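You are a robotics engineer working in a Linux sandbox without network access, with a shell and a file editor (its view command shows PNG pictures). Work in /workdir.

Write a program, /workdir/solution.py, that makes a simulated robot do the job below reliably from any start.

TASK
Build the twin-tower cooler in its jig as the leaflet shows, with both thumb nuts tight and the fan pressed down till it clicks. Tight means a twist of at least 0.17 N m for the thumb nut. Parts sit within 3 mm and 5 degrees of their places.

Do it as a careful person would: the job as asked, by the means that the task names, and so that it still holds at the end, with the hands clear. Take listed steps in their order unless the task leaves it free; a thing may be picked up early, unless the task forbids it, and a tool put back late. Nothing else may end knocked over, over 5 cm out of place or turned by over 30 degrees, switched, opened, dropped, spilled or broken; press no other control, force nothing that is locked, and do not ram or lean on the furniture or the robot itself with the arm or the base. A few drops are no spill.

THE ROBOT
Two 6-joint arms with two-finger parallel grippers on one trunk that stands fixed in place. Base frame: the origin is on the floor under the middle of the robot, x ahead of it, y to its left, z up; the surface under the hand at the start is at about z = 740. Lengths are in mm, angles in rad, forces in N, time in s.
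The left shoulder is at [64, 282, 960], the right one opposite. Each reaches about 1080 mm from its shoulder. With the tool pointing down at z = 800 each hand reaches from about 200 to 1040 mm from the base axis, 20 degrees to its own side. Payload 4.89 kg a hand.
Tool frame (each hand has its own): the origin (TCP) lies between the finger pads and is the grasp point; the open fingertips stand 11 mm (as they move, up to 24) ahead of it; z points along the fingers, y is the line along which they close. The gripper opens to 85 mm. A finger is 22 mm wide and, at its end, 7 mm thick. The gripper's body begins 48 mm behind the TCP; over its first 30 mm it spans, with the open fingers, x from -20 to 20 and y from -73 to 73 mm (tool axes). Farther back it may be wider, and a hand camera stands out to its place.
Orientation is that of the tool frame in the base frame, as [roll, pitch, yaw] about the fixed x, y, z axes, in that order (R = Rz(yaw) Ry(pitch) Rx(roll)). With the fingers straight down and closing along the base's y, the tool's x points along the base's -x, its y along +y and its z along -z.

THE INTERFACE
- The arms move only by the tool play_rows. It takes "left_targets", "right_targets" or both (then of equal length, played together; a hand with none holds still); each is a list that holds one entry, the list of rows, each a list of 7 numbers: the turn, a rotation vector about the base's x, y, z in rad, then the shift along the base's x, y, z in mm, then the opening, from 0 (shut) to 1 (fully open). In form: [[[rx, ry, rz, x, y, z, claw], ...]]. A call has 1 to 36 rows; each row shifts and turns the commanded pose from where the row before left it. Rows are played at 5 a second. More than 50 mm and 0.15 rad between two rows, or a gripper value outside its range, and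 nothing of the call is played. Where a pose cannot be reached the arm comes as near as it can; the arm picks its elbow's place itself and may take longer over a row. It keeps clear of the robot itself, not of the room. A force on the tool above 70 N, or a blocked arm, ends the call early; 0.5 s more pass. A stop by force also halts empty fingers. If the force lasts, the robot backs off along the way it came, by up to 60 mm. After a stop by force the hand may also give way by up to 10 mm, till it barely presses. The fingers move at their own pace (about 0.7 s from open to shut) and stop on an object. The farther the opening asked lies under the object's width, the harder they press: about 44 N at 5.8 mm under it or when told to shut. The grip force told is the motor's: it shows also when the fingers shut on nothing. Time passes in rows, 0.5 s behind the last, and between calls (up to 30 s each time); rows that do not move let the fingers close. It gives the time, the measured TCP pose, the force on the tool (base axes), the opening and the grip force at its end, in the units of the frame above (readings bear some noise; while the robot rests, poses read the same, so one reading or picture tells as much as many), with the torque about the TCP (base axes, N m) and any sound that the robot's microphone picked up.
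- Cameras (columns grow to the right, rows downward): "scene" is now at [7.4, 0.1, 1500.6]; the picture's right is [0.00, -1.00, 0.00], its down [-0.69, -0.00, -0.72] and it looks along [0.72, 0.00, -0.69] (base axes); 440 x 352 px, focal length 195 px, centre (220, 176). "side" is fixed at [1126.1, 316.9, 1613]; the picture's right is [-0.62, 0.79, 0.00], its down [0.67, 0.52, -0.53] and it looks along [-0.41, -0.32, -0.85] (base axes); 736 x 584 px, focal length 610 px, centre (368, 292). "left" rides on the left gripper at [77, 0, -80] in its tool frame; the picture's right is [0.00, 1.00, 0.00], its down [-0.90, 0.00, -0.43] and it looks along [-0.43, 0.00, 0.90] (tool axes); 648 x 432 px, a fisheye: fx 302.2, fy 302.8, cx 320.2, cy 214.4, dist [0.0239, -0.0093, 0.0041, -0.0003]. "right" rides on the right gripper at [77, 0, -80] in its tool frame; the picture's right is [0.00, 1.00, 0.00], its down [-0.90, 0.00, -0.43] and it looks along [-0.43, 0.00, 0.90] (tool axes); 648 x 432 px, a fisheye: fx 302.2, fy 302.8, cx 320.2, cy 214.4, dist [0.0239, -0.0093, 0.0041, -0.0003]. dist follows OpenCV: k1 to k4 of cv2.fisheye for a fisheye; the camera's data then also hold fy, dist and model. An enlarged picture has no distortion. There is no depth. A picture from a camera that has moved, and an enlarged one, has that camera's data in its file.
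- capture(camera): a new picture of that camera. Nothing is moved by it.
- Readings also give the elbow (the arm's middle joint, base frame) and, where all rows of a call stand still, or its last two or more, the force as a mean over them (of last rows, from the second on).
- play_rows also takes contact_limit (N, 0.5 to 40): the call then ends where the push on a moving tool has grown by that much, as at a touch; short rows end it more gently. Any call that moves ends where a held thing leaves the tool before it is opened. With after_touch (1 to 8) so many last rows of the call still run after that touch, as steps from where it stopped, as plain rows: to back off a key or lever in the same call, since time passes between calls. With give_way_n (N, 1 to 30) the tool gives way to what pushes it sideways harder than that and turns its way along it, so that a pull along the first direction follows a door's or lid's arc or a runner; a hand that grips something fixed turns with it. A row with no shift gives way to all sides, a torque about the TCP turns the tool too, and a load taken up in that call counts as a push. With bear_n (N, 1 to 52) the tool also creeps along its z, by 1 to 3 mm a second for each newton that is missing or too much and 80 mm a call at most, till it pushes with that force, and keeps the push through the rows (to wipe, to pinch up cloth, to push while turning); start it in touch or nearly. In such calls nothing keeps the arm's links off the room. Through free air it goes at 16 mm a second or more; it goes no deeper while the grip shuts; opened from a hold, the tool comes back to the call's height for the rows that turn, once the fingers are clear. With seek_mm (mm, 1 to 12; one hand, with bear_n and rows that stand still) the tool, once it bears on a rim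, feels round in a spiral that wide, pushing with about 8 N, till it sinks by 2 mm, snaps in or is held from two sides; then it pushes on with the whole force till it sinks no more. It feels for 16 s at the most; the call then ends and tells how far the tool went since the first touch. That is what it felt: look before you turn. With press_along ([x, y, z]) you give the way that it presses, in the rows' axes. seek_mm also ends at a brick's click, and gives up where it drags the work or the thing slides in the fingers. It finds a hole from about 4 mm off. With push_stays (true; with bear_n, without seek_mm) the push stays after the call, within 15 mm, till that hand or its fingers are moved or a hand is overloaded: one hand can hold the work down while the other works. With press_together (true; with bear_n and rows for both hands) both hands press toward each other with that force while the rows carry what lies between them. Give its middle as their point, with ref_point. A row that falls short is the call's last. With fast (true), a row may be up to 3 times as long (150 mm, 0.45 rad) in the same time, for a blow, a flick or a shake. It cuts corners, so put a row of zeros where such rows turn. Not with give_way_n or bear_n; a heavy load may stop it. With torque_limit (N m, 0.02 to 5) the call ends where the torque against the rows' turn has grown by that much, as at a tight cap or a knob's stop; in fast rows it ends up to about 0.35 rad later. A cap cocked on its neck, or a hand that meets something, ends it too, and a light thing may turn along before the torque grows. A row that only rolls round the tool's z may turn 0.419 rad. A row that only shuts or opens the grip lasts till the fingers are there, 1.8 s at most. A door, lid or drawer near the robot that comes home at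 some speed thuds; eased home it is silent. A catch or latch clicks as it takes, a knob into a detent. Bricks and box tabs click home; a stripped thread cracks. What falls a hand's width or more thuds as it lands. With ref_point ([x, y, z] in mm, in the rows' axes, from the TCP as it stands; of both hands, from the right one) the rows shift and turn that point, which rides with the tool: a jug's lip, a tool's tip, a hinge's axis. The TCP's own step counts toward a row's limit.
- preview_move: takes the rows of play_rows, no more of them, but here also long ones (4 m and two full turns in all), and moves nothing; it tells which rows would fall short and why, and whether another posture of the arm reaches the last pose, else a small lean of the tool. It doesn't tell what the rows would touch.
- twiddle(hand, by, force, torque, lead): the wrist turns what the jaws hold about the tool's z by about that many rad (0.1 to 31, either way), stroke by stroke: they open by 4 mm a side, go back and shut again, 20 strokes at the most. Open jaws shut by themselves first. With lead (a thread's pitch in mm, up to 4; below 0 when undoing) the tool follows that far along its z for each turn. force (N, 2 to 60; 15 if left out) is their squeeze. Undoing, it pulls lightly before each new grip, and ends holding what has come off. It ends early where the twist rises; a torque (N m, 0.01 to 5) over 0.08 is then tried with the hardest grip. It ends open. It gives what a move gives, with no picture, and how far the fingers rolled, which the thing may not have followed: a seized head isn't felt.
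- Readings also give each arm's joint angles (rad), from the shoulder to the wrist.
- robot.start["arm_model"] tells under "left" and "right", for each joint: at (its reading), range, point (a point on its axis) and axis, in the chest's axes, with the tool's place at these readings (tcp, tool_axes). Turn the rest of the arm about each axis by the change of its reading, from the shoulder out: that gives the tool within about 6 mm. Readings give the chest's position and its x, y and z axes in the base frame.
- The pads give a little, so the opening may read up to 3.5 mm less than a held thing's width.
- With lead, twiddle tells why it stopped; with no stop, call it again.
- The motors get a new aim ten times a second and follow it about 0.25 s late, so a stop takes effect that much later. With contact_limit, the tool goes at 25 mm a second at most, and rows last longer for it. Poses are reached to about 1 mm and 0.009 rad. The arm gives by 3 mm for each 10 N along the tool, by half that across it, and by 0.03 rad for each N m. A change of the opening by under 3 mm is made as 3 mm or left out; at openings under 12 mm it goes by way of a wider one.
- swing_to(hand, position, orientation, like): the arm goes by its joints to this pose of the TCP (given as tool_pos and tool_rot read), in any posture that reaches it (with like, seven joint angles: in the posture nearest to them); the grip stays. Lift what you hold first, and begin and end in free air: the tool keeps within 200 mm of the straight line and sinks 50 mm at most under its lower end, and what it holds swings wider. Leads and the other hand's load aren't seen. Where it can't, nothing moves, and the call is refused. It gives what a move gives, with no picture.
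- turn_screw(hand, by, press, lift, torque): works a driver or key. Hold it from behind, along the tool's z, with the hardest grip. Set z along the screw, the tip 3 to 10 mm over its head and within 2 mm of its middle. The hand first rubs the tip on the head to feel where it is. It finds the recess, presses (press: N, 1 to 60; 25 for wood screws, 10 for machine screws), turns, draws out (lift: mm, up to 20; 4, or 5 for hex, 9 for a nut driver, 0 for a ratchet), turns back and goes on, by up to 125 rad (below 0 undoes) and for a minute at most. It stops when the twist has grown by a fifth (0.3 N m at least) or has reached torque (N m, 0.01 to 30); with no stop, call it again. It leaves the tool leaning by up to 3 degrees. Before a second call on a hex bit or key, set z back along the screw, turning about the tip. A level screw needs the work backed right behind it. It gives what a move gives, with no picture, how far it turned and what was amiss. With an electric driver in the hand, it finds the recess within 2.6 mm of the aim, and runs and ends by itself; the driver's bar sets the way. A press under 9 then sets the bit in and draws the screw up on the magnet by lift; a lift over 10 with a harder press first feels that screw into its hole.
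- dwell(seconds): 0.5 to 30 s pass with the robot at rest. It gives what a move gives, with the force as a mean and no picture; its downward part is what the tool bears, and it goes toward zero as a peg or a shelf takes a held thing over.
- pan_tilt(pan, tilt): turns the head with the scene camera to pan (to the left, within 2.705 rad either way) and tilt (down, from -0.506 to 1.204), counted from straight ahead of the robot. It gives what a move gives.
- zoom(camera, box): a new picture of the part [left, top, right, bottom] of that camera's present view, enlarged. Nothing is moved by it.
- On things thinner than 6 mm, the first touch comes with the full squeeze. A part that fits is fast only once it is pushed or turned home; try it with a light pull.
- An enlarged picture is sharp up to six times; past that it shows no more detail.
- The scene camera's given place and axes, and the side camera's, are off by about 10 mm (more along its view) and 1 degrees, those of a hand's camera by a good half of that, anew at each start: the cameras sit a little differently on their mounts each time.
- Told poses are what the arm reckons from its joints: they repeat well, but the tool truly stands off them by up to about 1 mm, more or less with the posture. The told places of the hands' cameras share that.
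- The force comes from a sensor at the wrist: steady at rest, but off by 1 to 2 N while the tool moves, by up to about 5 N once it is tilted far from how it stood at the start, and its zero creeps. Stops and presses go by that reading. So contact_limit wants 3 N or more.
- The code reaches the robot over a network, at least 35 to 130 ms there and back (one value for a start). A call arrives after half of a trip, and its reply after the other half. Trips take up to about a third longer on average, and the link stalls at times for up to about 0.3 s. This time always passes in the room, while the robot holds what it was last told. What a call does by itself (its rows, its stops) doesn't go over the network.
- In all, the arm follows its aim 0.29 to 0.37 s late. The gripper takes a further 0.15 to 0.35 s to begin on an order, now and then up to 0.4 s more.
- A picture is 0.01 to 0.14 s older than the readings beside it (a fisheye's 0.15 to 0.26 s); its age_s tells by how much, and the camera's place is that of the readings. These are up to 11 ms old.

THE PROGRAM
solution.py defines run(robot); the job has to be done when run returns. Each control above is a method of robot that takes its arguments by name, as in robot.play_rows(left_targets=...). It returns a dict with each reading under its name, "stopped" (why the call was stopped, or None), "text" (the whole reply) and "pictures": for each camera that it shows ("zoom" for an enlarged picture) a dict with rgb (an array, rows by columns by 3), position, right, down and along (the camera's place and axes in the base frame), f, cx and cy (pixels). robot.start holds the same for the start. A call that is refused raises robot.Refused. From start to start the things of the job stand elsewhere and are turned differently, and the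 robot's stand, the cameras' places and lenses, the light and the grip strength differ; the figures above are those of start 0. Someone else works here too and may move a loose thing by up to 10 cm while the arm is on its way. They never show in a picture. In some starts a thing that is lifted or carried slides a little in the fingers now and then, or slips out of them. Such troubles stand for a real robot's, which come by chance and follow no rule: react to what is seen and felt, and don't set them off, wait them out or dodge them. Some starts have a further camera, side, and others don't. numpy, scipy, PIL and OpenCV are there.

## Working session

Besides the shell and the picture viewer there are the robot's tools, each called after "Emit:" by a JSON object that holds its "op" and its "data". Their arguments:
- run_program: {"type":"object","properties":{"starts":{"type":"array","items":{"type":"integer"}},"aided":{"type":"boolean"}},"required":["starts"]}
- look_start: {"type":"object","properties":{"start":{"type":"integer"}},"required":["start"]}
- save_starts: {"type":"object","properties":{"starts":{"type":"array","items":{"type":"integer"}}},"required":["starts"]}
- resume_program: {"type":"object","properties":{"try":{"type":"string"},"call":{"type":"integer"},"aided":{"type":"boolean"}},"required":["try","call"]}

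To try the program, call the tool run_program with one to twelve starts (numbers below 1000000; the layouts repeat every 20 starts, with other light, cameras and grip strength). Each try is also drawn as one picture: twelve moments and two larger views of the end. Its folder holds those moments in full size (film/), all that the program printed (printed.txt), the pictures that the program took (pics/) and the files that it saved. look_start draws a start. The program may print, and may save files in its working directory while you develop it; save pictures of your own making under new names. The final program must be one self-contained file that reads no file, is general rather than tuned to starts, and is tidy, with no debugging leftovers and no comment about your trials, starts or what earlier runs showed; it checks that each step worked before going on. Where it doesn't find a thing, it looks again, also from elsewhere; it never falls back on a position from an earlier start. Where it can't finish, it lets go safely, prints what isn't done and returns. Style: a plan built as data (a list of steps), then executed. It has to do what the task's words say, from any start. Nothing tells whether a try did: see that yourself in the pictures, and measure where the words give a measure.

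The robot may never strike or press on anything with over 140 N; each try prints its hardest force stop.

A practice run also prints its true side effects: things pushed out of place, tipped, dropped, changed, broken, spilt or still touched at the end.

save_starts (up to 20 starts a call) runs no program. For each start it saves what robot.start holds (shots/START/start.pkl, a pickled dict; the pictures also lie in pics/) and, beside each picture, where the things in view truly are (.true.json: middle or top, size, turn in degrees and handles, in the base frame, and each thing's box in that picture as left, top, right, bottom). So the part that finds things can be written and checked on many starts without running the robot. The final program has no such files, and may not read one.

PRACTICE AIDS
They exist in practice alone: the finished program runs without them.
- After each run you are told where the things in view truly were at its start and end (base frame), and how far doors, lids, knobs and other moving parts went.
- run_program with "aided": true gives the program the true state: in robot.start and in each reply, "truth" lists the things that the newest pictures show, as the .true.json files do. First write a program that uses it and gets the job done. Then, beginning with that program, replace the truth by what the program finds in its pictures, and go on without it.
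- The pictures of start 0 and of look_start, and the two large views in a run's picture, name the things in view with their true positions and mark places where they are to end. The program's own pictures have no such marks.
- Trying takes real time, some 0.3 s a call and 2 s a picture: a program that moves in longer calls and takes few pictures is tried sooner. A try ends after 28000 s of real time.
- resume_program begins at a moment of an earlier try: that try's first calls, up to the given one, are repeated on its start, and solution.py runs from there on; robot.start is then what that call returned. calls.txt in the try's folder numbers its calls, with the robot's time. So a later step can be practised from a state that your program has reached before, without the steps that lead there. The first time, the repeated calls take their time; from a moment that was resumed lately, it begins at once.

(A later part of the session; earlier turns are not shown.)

Emit:
{"op": "run_program", "data": {"starts": [400,401,402,403,404,405,406,407,408,409]}}

```text
start 400: the program ran to its end; ended at 1508 s after 519 calls; force stops 0; side effects: none; picture: runs/023_start400/film.png
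truly, at the start (base frame, mm): grooved base middle [645.0, -44.0, 754.0], turned -91.0 degrees; clamp block middle [654.0, 48.0, 750.0], turned 82.0 degrees; u-shaped heat pipe middle [858.0, 272.0, 801.0], turned -90.0 degrees; u-shaped heat pipe middle [924.0, 272.0, 801.0], turned -90.0 degrees; fin pack middle [652.0, -182.0, 755.0], turned -87.0 degrees; fin pack middle [965.0, -12.0, 755.0], turned -100.0 degrees; fin pack middle [866.0, -122.0, 755.0], turned 8.0 degrees; fin pack middle [987.0, -231.0, 755.0], turned -96.0 degrees; tower cover middle [857.0, -346.0, 747.0], turned 26.0 degrees; tower cover middle [776.0, -223.0, 747.0], turned 98.0 degrees; thumb nut middle [642.0, -363.0, 751.0], turned 132.0 degrees; thumb nut middle [640.0, -260.0, 751.0], turned 11.0 degrees; tower fan middle [754.0, 160.0, 775.0], turned -24.0 degrees; fan rest middle [716.0, 168.0, 753.0], turned -59.0 degrees; pipe holder middle [902.0, 272.0, 760.0], turned -90.0 degrees
truly, at the end (base frame, mm): grooved base middle [830.0, 50.0, 764.0], turned -89.0 degrees; clamp block middle [830.0, 49.0, 770.0], turned 91.0 degrees; u-shaped heat pipe middle [841.0, 50.0, 809.0], turned -90.0 degrees; u-shaped heat pipe middle [819.0, 50.0, 809.0], turned -90.0 degrees; fin pack middle [830.0, 96.0, 839.0], turned -90.0 degrees; fin pack middle [830.0, 95.0, 809.0], turned -90.0 degrees; fin pack middle [830.0, 4.0, 809.0], turned 90.0 degrees; fin pack middle [831.0, 4.0, 839.0], turned -89.0 degrees; tower cover middle [830.0, 3.0, 861.0], turned 90.0 degrees; tower cover middle [829.0, 96.0, 861.0], turned 90.0 degrees; thumb nut middle [863.0, 50.0, 781.0], turned -152.0 degrees; thumb nut middle [797.0, 49.0, 781.0], turned 87.0 degrees; tower fan middle [830.0,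 49.0, 823.0], turned 91.0 degrees
Setback: a part slipped out of the right hand
Setback: a part slipped out of the right hand
The cooler is built.

start 401: the program ran to its end; ended at 931 s after 330 calls; force stops 0; side effects: none; picture: runs/023_start401/film.png
truly, at the start (base frame, mm): grooved base middle [486.0, 369.0, 754.0], turned 1.0 degrees; clamp block middle [532.0, 116.0, 750.0], turned -83.0 degrees; u-shaped heat pipe middle [650.0, 421.0, 801.0], turned -98.0 degrees; u-shaped heat pipe middle [716.0, 412.0, 801.0], turned -98.0 degrees; fin pack middle [854.0, -143.0, 755.0], turned -143.0 degrees; fin pack middle [515.0, 2.0, 755.0], turned -108.0 degrees; fin pack middle [733.0, -87.0, 755.0], turned 113.0 degrees; fin pack middle [740.0, -174.0, 755.0], turned -88.0 degrees; tower cover middle [650.0, -225.0, 747.0], turned -129.0 degrees; tower cover middle [527.0, -142.0, 747.0], turned -32.0 degrees; thumb nut middle [610.0, -57.0, 751.0], turned 179.0 degrees; thumb nut middle [498.0, 221.0, 751.0], turned 42.0 degrees; tower fan middle [762.0, 118.0, 766.0], turned -16.0 degrees; fan rest middle [560.0, 365.0, 753.0], turned -90.0 degrees; pipe holder middle [694.0, 415.0, 760.0], turned -98.0 degrees
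truly, at the end (base frame, mm): grooved base middle [680.0, 150.0, 764.0], turned 90.0 degrees; clamp block middle [680.0, 150.0, 770.0], turned -90.0 degrees; u-shaped heat pipe middle [669.0, 150.0, 809.0], turned -90.0 degrees; u-shaped heat pipe middle [691.0, 150.0, 809.0], turned -90.0 degrees; fin pack middle [681.0, 103.0, 839.0], turned -90.0 degrees; fin pack middle [680.0, 196.0, 809.0], turned -90.0 degrees; fin pack middle [681.0, 104.0, 809.0], turned 90.0 degrees; fin pack middle [681.0, 195.0, 839.0], turned -90.0 degrees; tower cover middle [680.0, 104.0, 861.0], turned -90.0 degrees; tower cover middle [680.0, 195.0, 861.0], turned -90.0 degrees; thumb nut middle [713.0, 150.0, 781.0], turned -107.0 degrees; thumb nut middle [647.0, 150.0, 781.0], turned 112.0 degrees; tower fan middle [680.0, 150.0, 823.0], turned -90.0 degrees; fan rest middle [560.0, 365.0, 753.0], turned -90.0 degrees
The cooler is built.

start 402: the program ran to its end; ended at 1062 s after 350 calls; force stops 0; side effects: none; picture: runs/023_start402/film.png
truly, at the start (base frame, mm): grooved base middle [534.0, 60.0, 754.0], turned 79.0 degrees; clamp block middle [530.0, 204.0, 750.0], turned 115.0 degrees; u-shaped heat pipe middle [675.0, 387.0, 801.0], turned -87.0 degrees; u-shaped heat pipe middle [741.0, 391.0, 801.0], turned -87.0 degrees; fin pack middle [751.0, -113.0, 755.0], turned -42.0 degrees; fin pack middle [696.0, 7.0, 755.0], turned -59.0 degrees; fin pack middle [654.0, -280.0, 755.0], turned 173.0 degrees; fin pack middle [576.0, -195.0, 755.0], turned -21.0 degrees; tower cover middle [583.0, -33.0, 747.0], turned 54.0 degrees; tower cover middle [495.0, -163.0, 747.0], turned -178.0 degrees; thumb nut middle [505.0, -2.0,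 751.0], turned 14.0 degrees; thumb nut middle [770.0, 270.0, 751.0], turned 168.0 degrees; tower fan middle [574.0, 362.0, 775.0], turned 12.0 degrees; fan rest middle [540.0, 359.0, 753.0], turned -54.0 degrees; pipe holder middle [719.0, 389.0, 760.0], turned -87.0 degrees
truly, at the end (base frame, mm): grooved base middle [680.0, 150.0, 764.0], turned 91.0 degrees; clamp block middle [681.0, 150.0, 770.0], turned 90.0 degrees; u-shaped heat pipe middle [691.0, 150.0, 809.0], turned -90.0 degrees; u-shaped heat pipe middle [669.0, 150.0, 809.0], turned -90.0 degrees; fin pack middle [681.0, 103.0, 809.0], turned -90.0 degrees; fin pack middle [680.0, 196.0, 809.0], turned -90.0 degrees; fin pack middle [681.0, 103.0, 839.0], turned 90.0 degrees; fin pack middle [680.0, 196.0, 839.0], turned -90.0 degrees; tower cover middle [680.0, 196.0, 861.0], turned 90.0 degrees; tower cover middle [680.0, 103.0, 861.0], turned -90.0 degrees; thumb nut middle [713.0, 150.0, 781.0], turned 89.0 degrees; thumb nut middle [647.0, 149.0, 781.0], turned 43.0 degrees; tower fan middle [681.0, 150.0, 823.0], turned -90.0 degrees; fan rest middle [540.0, 359.0, 753.0], turned -54.0 degrees
Setback: the fingers missed the thumb nut
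The cooler is built.

start 403: the program ran to its end; ended at 929 s after 316 calls; force stops 0; side effects: none; picture: runs/023_start403/film.png
truly, at the start (base frame, mm): grooved base middle [645.0, 172.0, 754.0], turned -62.0 degrees; clamp block middle [647.0, 32.0, 750.0], turned -133.0 degrees; u-shaped heat pipe middle [765.0, 325.0, 801.0], turned -54.0 degrees; u-shaped heat pipe middle [818.0, 364.0, 801.0], turned -54.0 degrees; fin pack middle [756.0, -48.0, 755.0], turned -3.0 degrees; fin pack middle [783.0, -282.0, 755.0], turned 37.0 degrees; fin pack middle [872.0, -15.0, 755.0], turned 38.0 degrees; fin pack middle [865.0, -160.0, 755.0], turned -7.0 degrees; tower cover middle [621.0, -96.0, 747.0], turned 99.0 degrees; tower cover middle [706.0, -304.0, 747.0], turned -1.0 degrees; thumb nut middle [588.0, 295.0, 751.0], turned -156.0 degrees; thumb nut middle [679.0, 106.0, 751.0], turned -177.0 degrees; tower fan middle [914.0, 72.0, 759.0], turned 52.0 degrees; fan rest middle [660.0, 315.0, 753.0], turned -90.0 degrees; pipe holder middle [801.0, 351.0, 760.0], turned -54.0 degrees
truly, at the end (base frame, mm): grooved base middle [780.0, 100.0, 764.0], turned -89.0 degrees; clamp block middle [779.0, 100.0, 770.0], turned -89.0 degrees; u-shaped heat pipe middle [791.0, 100.0, 809.0], turned -90.0 degrees; u-shaped heat pipe middle [769.0, 100.0, 809.0], turned -90.0 degrees; fin pack middle [780.0, 54.0, 809.0], turned -90.0 degrees; fin pack middle [780.0, 54.0, 839.0], turned 90.0 degrees; fin pack middle [780.0, 146.0, 809.0], turned 90.0 degrees; fin pack middle [780.0, 146.0, 839.0], turned -90.0 degrees; tower cover middle [779.0, 146.0, 861.0], turned 90.0 degrees; tower cover middle [779.0, 53.0, 861.0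], turned 90.0 degrees; thumb nut middle [813.0, 100.0, 781.0], turned -81.0 degrees; thumb nut middle [747.0, 99.0, 781.0], turned -106.0 degrees; tower fan middle [779.0, 100.0, 823.0], turned 90.0 degrees
The cooler is built.

start 404: the program ran to its end; ended at 1072 s after 357 calls; force stops 0; side effects: none; picture: runs/023_start404/film.png
truly, at the start (base frame, mm): grooved base middle [661.0, -59.0, 754.0], turned 37.0 degrees; clamp block middle [684.0, 52.0, 750.0], turned -86.0 degrees; u-shaped heat pipe middle [805.0, 230.0, 801.0], turned -85.0 degrees; u-shaped heat pipe middle [871.0, 236.0, 801.0], turned -85.0 degrees; fin pack middle [932.0, -115.0, 755.0], turned 180.0 degrees; fin pack middle [994.0, -253.0, 755.0], turned 148.0 degrees; fin pack middle [804.0, -165.0, 755.0], turned 135.0 degrees; fin pack middle [643.0, -183.0, 755.0], turned -178.0 degrees; tower cover middle [765.0, -437.0, 747.0], turned -151.0 degrees; tower cover middle [769.0, -320.0, 747.0], turned 89.0 degrees; thumb nut middle [976.0, -26.0, 751.0], turned -151.0 degrees; thumb nut middle [923.0, -43.0, 751.0], turned 107.0 degrees; tower fan middle [650.0, 175.0, 769.0], turned -100.0 degrees; fan rest middle [676.0, 230.0, 753.0], turned -100.0 degrees; pipe holder middle [849.0, 234.0, 760.0], turned -85.0 degrees
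truly, at the end (base frame, mm): grooved base middle [830.0, 0.0, 764.0], turned 91.0 degrees; clamp block middle [830.0, 0.0, 770.0], turned -90.0 degrees; u-shaped heat pipe middle [841.0, 0.0, 809.0], turned -90.0 degrees; u-shaped heat pipe middle [819.0, 0.0, 809.0], turned -90.0 degrees; fin pack middle [830.0, 45.0, 809.0], turned 90.0 degrees; fin pack middle [831.0, -46.0, 839.0], turned 90.0 degrees; fin pack middle [831.0, -46.0, 809.0], turned 90.0 degrees; fin pack middle [830.0, 45.0, 839.0], turned -90.0 degrees; tower cover middle [830.0, -47.0, 861.0], turned -90.0 degrees; tower cover middle [829.0, 45.0, 861.0], turned 90.0 degrees; thumb nut middle [863.0, 0.0, 781.0], turned -57.0 degrees; thumb nut middle [797.0, -1.0, 781.0], turned 126.0 degrees; tower fan middle [830.0, 0.0, 823.0], turned 90.0 degrees
Setback: the thumb nut is not where it was
The cooler is built.

start 405: the program ran to its end; ended at 881 s after 299 calls; force stops 0; side effects: none; picture: runs/023_start405/film.png
truly, at the start (base frame, mm): grooved base middle [656.0, 138.0, 754.0], turned -18.0 degrees; clamp block middle [585.0, 115.0, 750.0], turned 179.0 degrees; u-shaped heat pipe middle [773.0, 355.0, 801.0], turned -97.0 degrees; u-shaped heat pipe middle [839.0, 347.0, 801.0], turned -97.0 degrees; fin pack middle [750.0, -10.0, 755.0], turned -71.0 degrees; fin pack middle [939.0, -131.0, 755.0], turned 83.0 degrees; fin pack middle [741.0, -101.0, 755.0], turned -154.0 degrees; fin pack middle [851.0, -140.0, 755.0], turned 51.0 degrees; tower cover middle [697.0, -187.0, 747.0], turned 5.0 degrees; tower cover middle [613.0, -32.0, 747.0], turned -31.0 degrees; thumb nut middle [854.0, 39.0, 751.0], turned 20.0 degrees; thumb nut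 middle [873.0, 242.0, 751.0], turned 43.0 degrees; tower fan middle [618.0, 417.0, 759.0], turned 33.0 degrees; fan rest middle [644.0, 350.0, 753.0], turned -65.0 degrees; pipe holder middle [817.0, 349.0, 760.0], turned -97.0 degrees
truly, at the end (base frame, mm): grooved base middle [780.0, 150.0, 764.0], turned -90.0 degrees; clamp block middle [780.0, 150.0, 770.0], turned -90.0 degrees; u-shaped heat pipe middle [769.0, 150.0, 809.0], turned -90.0 degrees; u-shaped heat pipe middle [791.0, 150.0, 809.0], turned -90.0 degrees; fin pack middle [780.0, 195.0, 809.0], turned -91.0 degrees; fin pack middle [780.0, 104.0, 839.0], turned 90.0 degrees; fin pack middle [780.0, 103.0, 809.0], turned -89.0 degrees; fin pack middle [780.0, 196.0, 839.0], turned 90.0 degrees; tower cover middle [781.0, 103.0, 861.0], turned 90.0 degrees; tower cover middle [779.0, 195.0, 861.0], turned -90.0 degrees; thumb nut middle [747.0, 149.0, 781.0], turned 99.0 degrees; thumb nut middle [813.0, 150.0, 781.0], turned 159.0 degrees; tower fan middle [780.0, 150.0, 823.0], turned 90.0 degrees
The cooler is built.

start 406: the program ran to its end; ended at 925 s after 307 calls; force stops 0; side effects: none; picture: runs/023_start406/film.png
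truly, at the start (base frame, mm): grooved base middle [637.0, 84.0, 754.0], turned -81.0 degrees; clamp block middle [570.0, -99.0, 750.0], turned 127.0 degrees; u-shaped heat pipe middle [791.0, 259.0, 801.0], turned -87.0 degrees; u-shaped heat pipe middle [857.0, 262.0, 801.0], turned -87.0 degrees; fin pack middle [794.0, -169.0, 755.0], turned 127.0 degrees; fin pack middle [665.0, -289.0, 755.0], turned -123.0 degrees; fin pack middle [685.0, -139.0, 755.0], turned 27.0 degrees; fin pack middle [862.0, -343.0, 755.0], turned 145.0 degrees; tower cover middle [624.0, -6.0, 747.0], turned -122.0 degrees; tower cover middle [576.0, -202.0, 747.0], turned -59.0 degrees; thumb nut middle [869.0, -91.0, 751.0], turned -149.0 degrees; thumb nut middle [587.0, -381.0, 751.0], turned -100.0 degrees; tower fan middle [708.0, 159.0, 768.0], turned -92.0 degrees; fan rest middle [673.0, 218.0, 753.0], turned -92.0 degrees; pipe holder middle [836.0, 261.0, 760.0], turned -87.0 degrees
truly, at the end (base frame, mm): grooved base middle [780.0, 0.0, 764.0], turned -90.0 degrees; clamp block middle [781.0, 0.0, 770.0], turned 91.0 degrees; u-shaped heat pipe middle [791.0, 0.0, 809.0], turned -90.0 degrees; u-shaped heat pipe middle [769.0, 0.0, 809.0], turned -90.0 degrees; fin pack middle [780.0, -46.0, 809.0], turned 90.0 degrees; fin pack middle [780.0, 46.0, 839.0], turned -90.0 degrees; fin pack middle [780.0, 46.0, 809.0], turned 90.0 degrees; fin pack middle [780.0, -47.0, 839.0], turned 90.0 degrees; tower cover middle [780.0, 46.0, 861.0], turned -90.0 degrees; tower cover middle [780.0, -46.0, 861.0], turned -90.0 degrees; thumb nut middle [747.0, 0.0, 781.0], turned -71.0 degrees; thumb nut middle [813.0, 0.0, 781.0], turned -21.0 degrees; tower fan middle [781.0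, 0.0, 823.0], turned -90.0 degrees
The cooler is built.

start 407: the program ran to its end; ended at 1417 s after 477 calls; force stops 0; side effects: none; picture: runs/023_start407/film.png
truly, at the start (base frame, mm): grooved base middle [504.0, 232.0, 754.0], turned 152.0 degrees; clamp block middle [414.0, 207.0, 750.0], turned 27.0 degrees; u-shaped heat pipe middle [656.0, 361.0, 801.0], turned -116.0 degrees; u-shaped heat pipe middle [716.0, 332.0, 801.0], turned -116.0 degrees; fin pack middle [456.0, -11.0, 755.0], turned -131.0 degrees; fin pack middle [657.0, -90.0, 755.0], turned 62.0 degrees; fin pack middle [544.0, -155.0, 755.0], turned 47.0 degrees; fin pack middle [646.0, -216.0, 755.0], turned -40.0 degrees; tower cover middle [740.0, -68.0, 747.0], turned -175.0 degrees; tower cover middle [442.0, 85.0, 747.0], turned -91.0 degrees; thumb nut middle [734.0, 76.0, 751.0], turned -144.0 degrees; thumb nut middle [746.0, -144.0, 751.0], turned 121.0 degrees; tower fan middle [446.0, 367.0, 760.0], turned -178.0 degrees; fan rest middle [537.0, 371.0, 753.0], turned -103.0 degrees; pipe holder middle [696.0, 342.0, 760.0], turned -116.0 degrees; cooler leaflet middle [920.0, 86.0, 873.0], turned -83.0 degrees
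truly, at the end (base frame, mm): grooved base middle [630.0, 100.0, 764.0], turned 90.0 degrees; clamp block middle [630.0, 100.0, 770.0], turned 90.0 degrees; u-shaped heat pipe middle [619.0, 100.0, 809.0], turned -90.0 degrees; u-shaped heat pipe middle [641.0, 100.0, 809.0], turned -90.0 degrees; fin pack middle [630.0, 146.0, 809.0], turned -90.0 degrees; fin pack middle [630.0, 54.0, 809.0], turned 90.0 degrees; fin pack middle [630.0, 146.0, 839.0], turned -90.0 degrees; fin pack middle [631.0, 53.0, 839.0], turned -90.0 degrees; tower cover middle [630.0, 53.0, 861.0], turned -90.0 degrees; tower cover middle [630.0, 146.0, 861.0], turned -90.0 degrees; thumb nut middle [597.0, 99.0, 781.0], turned -40.0 degrees; thumb nut middle [663.0, 100.0, 781.0], turned -160.0 degrees; tower fan middle [630.0, 100.0, 823.0], turned -89.0 degrees; fan rest middle [537.0, 371.0, 753.0], turned -103.0 degrees
Setback: a part slipped out of the left hand
Setback: a part slipped out of the left hand
Setback: a part slipped out of the left hand
Setback: a part slipped out of the right hand
The cooler is built.

start 408: the program ran to its end; ended at 893 s after 317 calls; force stops 0; side effects: none; picture: runs/023_start408/film.png
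truly, at the start (base frame, mm): grooved base middle [848.0, 41.0, 754.0], turned -162.0 degrees; clamp block middle [583.0, -5.0, 750.0], turned 25.0 degrees; u-shaped heat pipe middle [767.0, 233.0, 801.0], turned -82.0 degrees; u-shaped heat pipe middle [833.0, 242.0, 801.0], turned -82.0 degrees; fin pack middle [828.0, -162.0, 755.0], turned 143.0 degrees; fin pack middle [807.0, -276.0, 755.0], turned 158.0 degrees; fin pack middle [852.0, -49.0, 755.0], turned -94.0 degrees; fin pack middle [855.0, -365.0, 755.0], turned 177.0 degrees; tower cover middle [642.0, -351.0, 747.0], turned 134.0 degrees; tower cover middle [762.0, -429.0, 747.0], turned -132.0 degrees; thumb nut middle [505.0, 49.0, 751.0], turned -114.0 degrees; thumb nut middle [732.0, -235.0, 751.0], turned 137.0 degrees; tower fan middle [521.0, 154.0, 768.0], turned -109.0 degrees; fan rest middle [577.0, 209.0, 753.0], turned -109.0 degrees; pipe holder middle [811.0, 239.0, 760.0], turned -82.0 degrees
truly, at the end (base frame, mm): grooved base middle [730.0, 0.0, 764.0], turned -90.0 degrees; clamp block middle [729.0, -1.0, 770.0], turned 91.0 degrees; u-shaped heat pipe middle [741.0, 0.0, 809.0], turned -90.0 degrees; u-shaped heat pipe middle [719.0, 0.0, 809.0], turned -90.0 degrees; fin pack middle [730.0, -46.0, 809.0], turned 90.0 degrees; fin pack middle [731.0, 46.0, 839.0], turned 90.0 degrees; fin pack middle [730.0, 46.0, 809.0], turned -90.0 degrees; fin pack middle [730.0, -46.0, 839.0], turned 90.0 degrees; tower cover middle [731.0, 46.0, 861.0], turned 90.0 degrees; tower cover middle [730.0, -46.0, 861.0], turned -90.0 degrees; thumb nut middle [697.0, 0.0, 781.0], turned -38.0 degrees; thumb nut middle [763.0, 0.0, 781.0], turned -149.0 degrees; tower fan middle [729.0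, -1.0, 823.0], turned 89.0 degrees
The cooler is built.

start 409: the program ran to its end; ended at 898 s after 317 calls; force stops 0; side effects: none; picture: runs/023_start409/film.png
truly, at the start (base frame, mm): grooved base middle [571.0, 126.0, 754.0], turned 91.0 degrees; clamp block middle [634.0, -58.0, 750.0], turned -180.0 degrees; u-shaped heat pipe middle [740.0, 275.0, 801.0], turned -116.0 degrees; u-shaped heat pipe middle [799.0, 246.0, 801.0], turned -116.0 degrees; fin pack middle [619.0, -179.0, 755.0], turned -148.0 degrees; fin pack middle [568.0, -272.0, 755.0], turned -168.0 degrees; fin pack middle [833.0, -115.0, 755.0], turned -51.0 degrees; fin pack middle [714.0, -211.0, 755.0], turned 104.0 degrees; tower cover middle [800.0, -303.0, 747.0], turned -146.0 degrees; tower cover middle [656.0, -316.0, 747.0], turned -162.0 degrees; thumb nut middle [758.0, -142.0, 751.0], turned -119.0 degrees; thumb nut middle [560.0, -59.0, 751.0], turned 83.0 degrees; tower fan middle [784.0, 99.0, 765.0], turned 90.0 degrees; fan rest middle [610.0, 215.0, 753.0], turned -90.0 degrees; pipe holder middle [780.0, 256.0, 760.0], turned -116.0 degrees; cooler leaflet middle [1009.0, -43.0, 873.0], turned -94.0 degrees
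truly, at the end (base frame, mm): grooved base middle [730.0, 0.0, 764.0], turned 91.0 degrees; clamp block middle [731.0, 0.0, 770.0], turned -89.0 degrees; u-shaped heat pipe middle [719.0, 0.0, 809.0], turned -90.0 degrees; u-shaped heat pipe middle [741.0, 0.0, 809.0], turned -90.0 degrees; fin pack middle [730.0, 46.0, 839.0], turned -90.0 degrees; fin pack middle [730.0, -47.0, 839.0], turned -90.0 degrees; fin pack middle [730.0, 46.0, 809.0], turned -90.0 degrees; fin pack middle [730.0, -46.0, 809.0], turned 90.0 degrees; tower cover middle [730.0, 45.0, 861.0], turned -90.0 degrees; tower cover middle [730.0, -47.0, 861.0], turned -90.0 degrees; thumb nut middle [763.0, 0.0, 781.0], turned -45.0 degrees; thumb nut middle [697.0, -1.0, 781.0], turned 156.0 degrees; tower fan middle [731.0, 0.0, 823.0], turned -90.0 degrees
The cooler is built.
```

```bash
cd /workdir; ls runs/023_start400; ls runs/023_start400/film; grep -n -i "twiddle\|bear_n" runs/023_start400/calls.txt | cut -c1-330; cat runs/023_start400/printed.txt
```

```text
calls.txt
film
film.png
pics
printed.txt
solution.py
00_0s.png
01_41s.png
02_110s.png
03_139s.png
04_236s.png
05_333s.png
06_474s.png
07_682s.png
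08_938s.png
09_1116s.png
10_1352s.png
11_1508s.png
215:215 736.0 s twiddle
223:223 758.6 s twiddle
Setback: a part slipped out of the right hand
Setback: a part slipped out of the right hand
The cooler is built.
```

View /workdir/runs/023_start407/film.png

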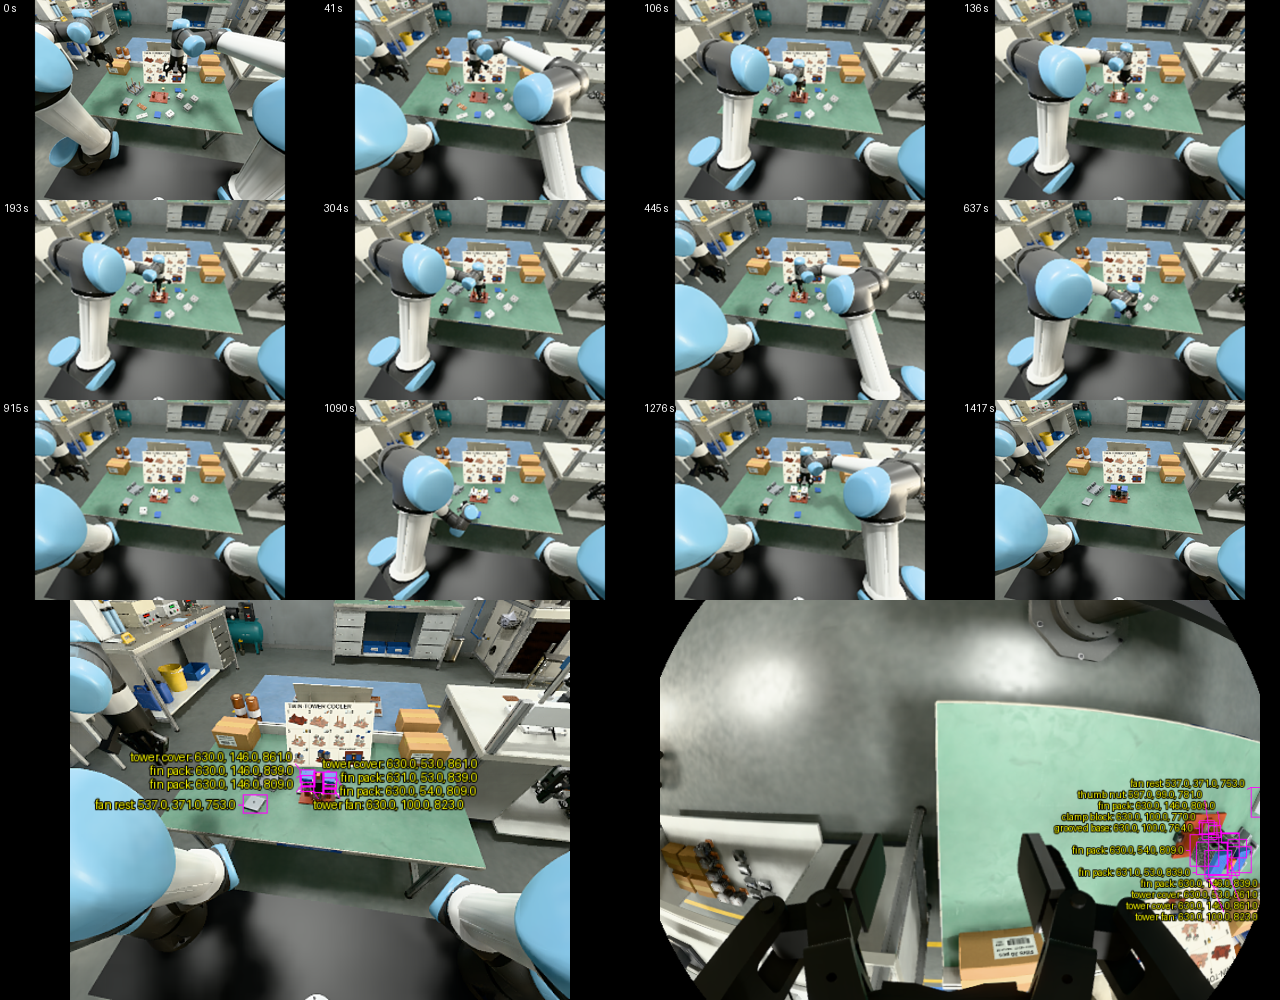

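```bash
cd /workdir; python - <<'E'
import glob,cv2,numpy as np
ims=[]
for s in range(400,410):
    f=sorted(glob.glob(f'runs/023_start{s}/pics/*_zoom.png'))[-1]
    im=cv2.resize(cv2.imread(f),(300,300)); cv2.putText(im,str(s),(5,22),0,0.8,(0,255,255),2); ims.append(im)
cv2.imwrite('m.png',np.vstack([np.hstack(ims[:5]),np.hstack(ims[5:])]))
E
for s in 400 401 402 403 404 405 406 407 408 409; do echo -n "$s:$(grep -c twiddle runs/023_start$s/calls.txt) "; done; echo; grep -h " twid " runs/021_start30[1-3]/log.txt | cut -c1-330 | head -4; grep -h "snap" runs/021_start30[1-3]/log.txt | cut -c1-300 | head -3
```

```text
400:2 401:2 402:2 403:2 404:2 405:2 406:2 407:2 408:2 409:2 
  [735.0] l twid n=0 {'hand': 'left', 'by': 0.8, 'lead': 1.0, 'torque': 0.26} -> [647.4 150.  807.2] [ -0.3  -0.2 -81.7] F[ 0.2 -0.2  0. ] M0.01 w35.6 g0.1 the twist at the wrist rose to the torque asked for {'fingers rolled': 0.122, 'strokes': 2}
  [757.6] l twid n=0 {'hand': 'left', 'by': 0.8, 'lead': 1.0, 'torque': 0.26} -> [712.9 149.  806.7] [  0.3  -0.2 -71.8] F[0.2 0.2 0. ] M0.0 w35.6 g0.2 the twist at the wrist rose to the torque asked for {'fingers rolled': 0.0, 'strokes': 2}
  [573.4] l twid n=0 {'hand': 'left', 'by': 0.8, 'lead': 1.0, 'torque': 0.26} -> [647.  150.8 807.9] [  0.1   0.3 -86.3] F[0.5 0.8 0.3] M-0.02 w35.6 g0.2 the twist at the wrist rose to the torque asked for {'fingers rolled': 0.157, 'strokes': 2}
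  [595.8] l twid n=0 {'hand': 'left', 'by': 0.8, 'lead': 1.0, 'torque': 0.26} -> [713.4 149.7 806.3] [ -0.2   0.3 -89. ] F[0.3 0.5 0.2] M-0.01 w35.6 g0.0 the twist at the wrist rose to the torque asked for {'fingers rolled': 0.314, 'strokes': 2}
  [1052.1] l play n=10 {'bear_n': 42} -> [681.1 148.8 900. ] [-0.6 -0.3 90. ] F[-5.4  3.2 42. ] M0.02 w0.0 g27.1  {'heard': 'snap'}
  [847.3] l play n=10 {'bear_n': 42} -> [681.4 148.9 899.7] [  0.7  -0.7 -89.9] F[-4.9  4.1 41.7] M0.0 w0.0 g30.0  {'heard': 'snap'}
  [1109.1] l play n=10 {'bear_n': 42} -> [780.   99.2 899.9] [  0.5  -0.9 -89.9] F[-5.   0.9 41.9] M0.0 w0.0 g37.6  {'heard': 'snap'}
```

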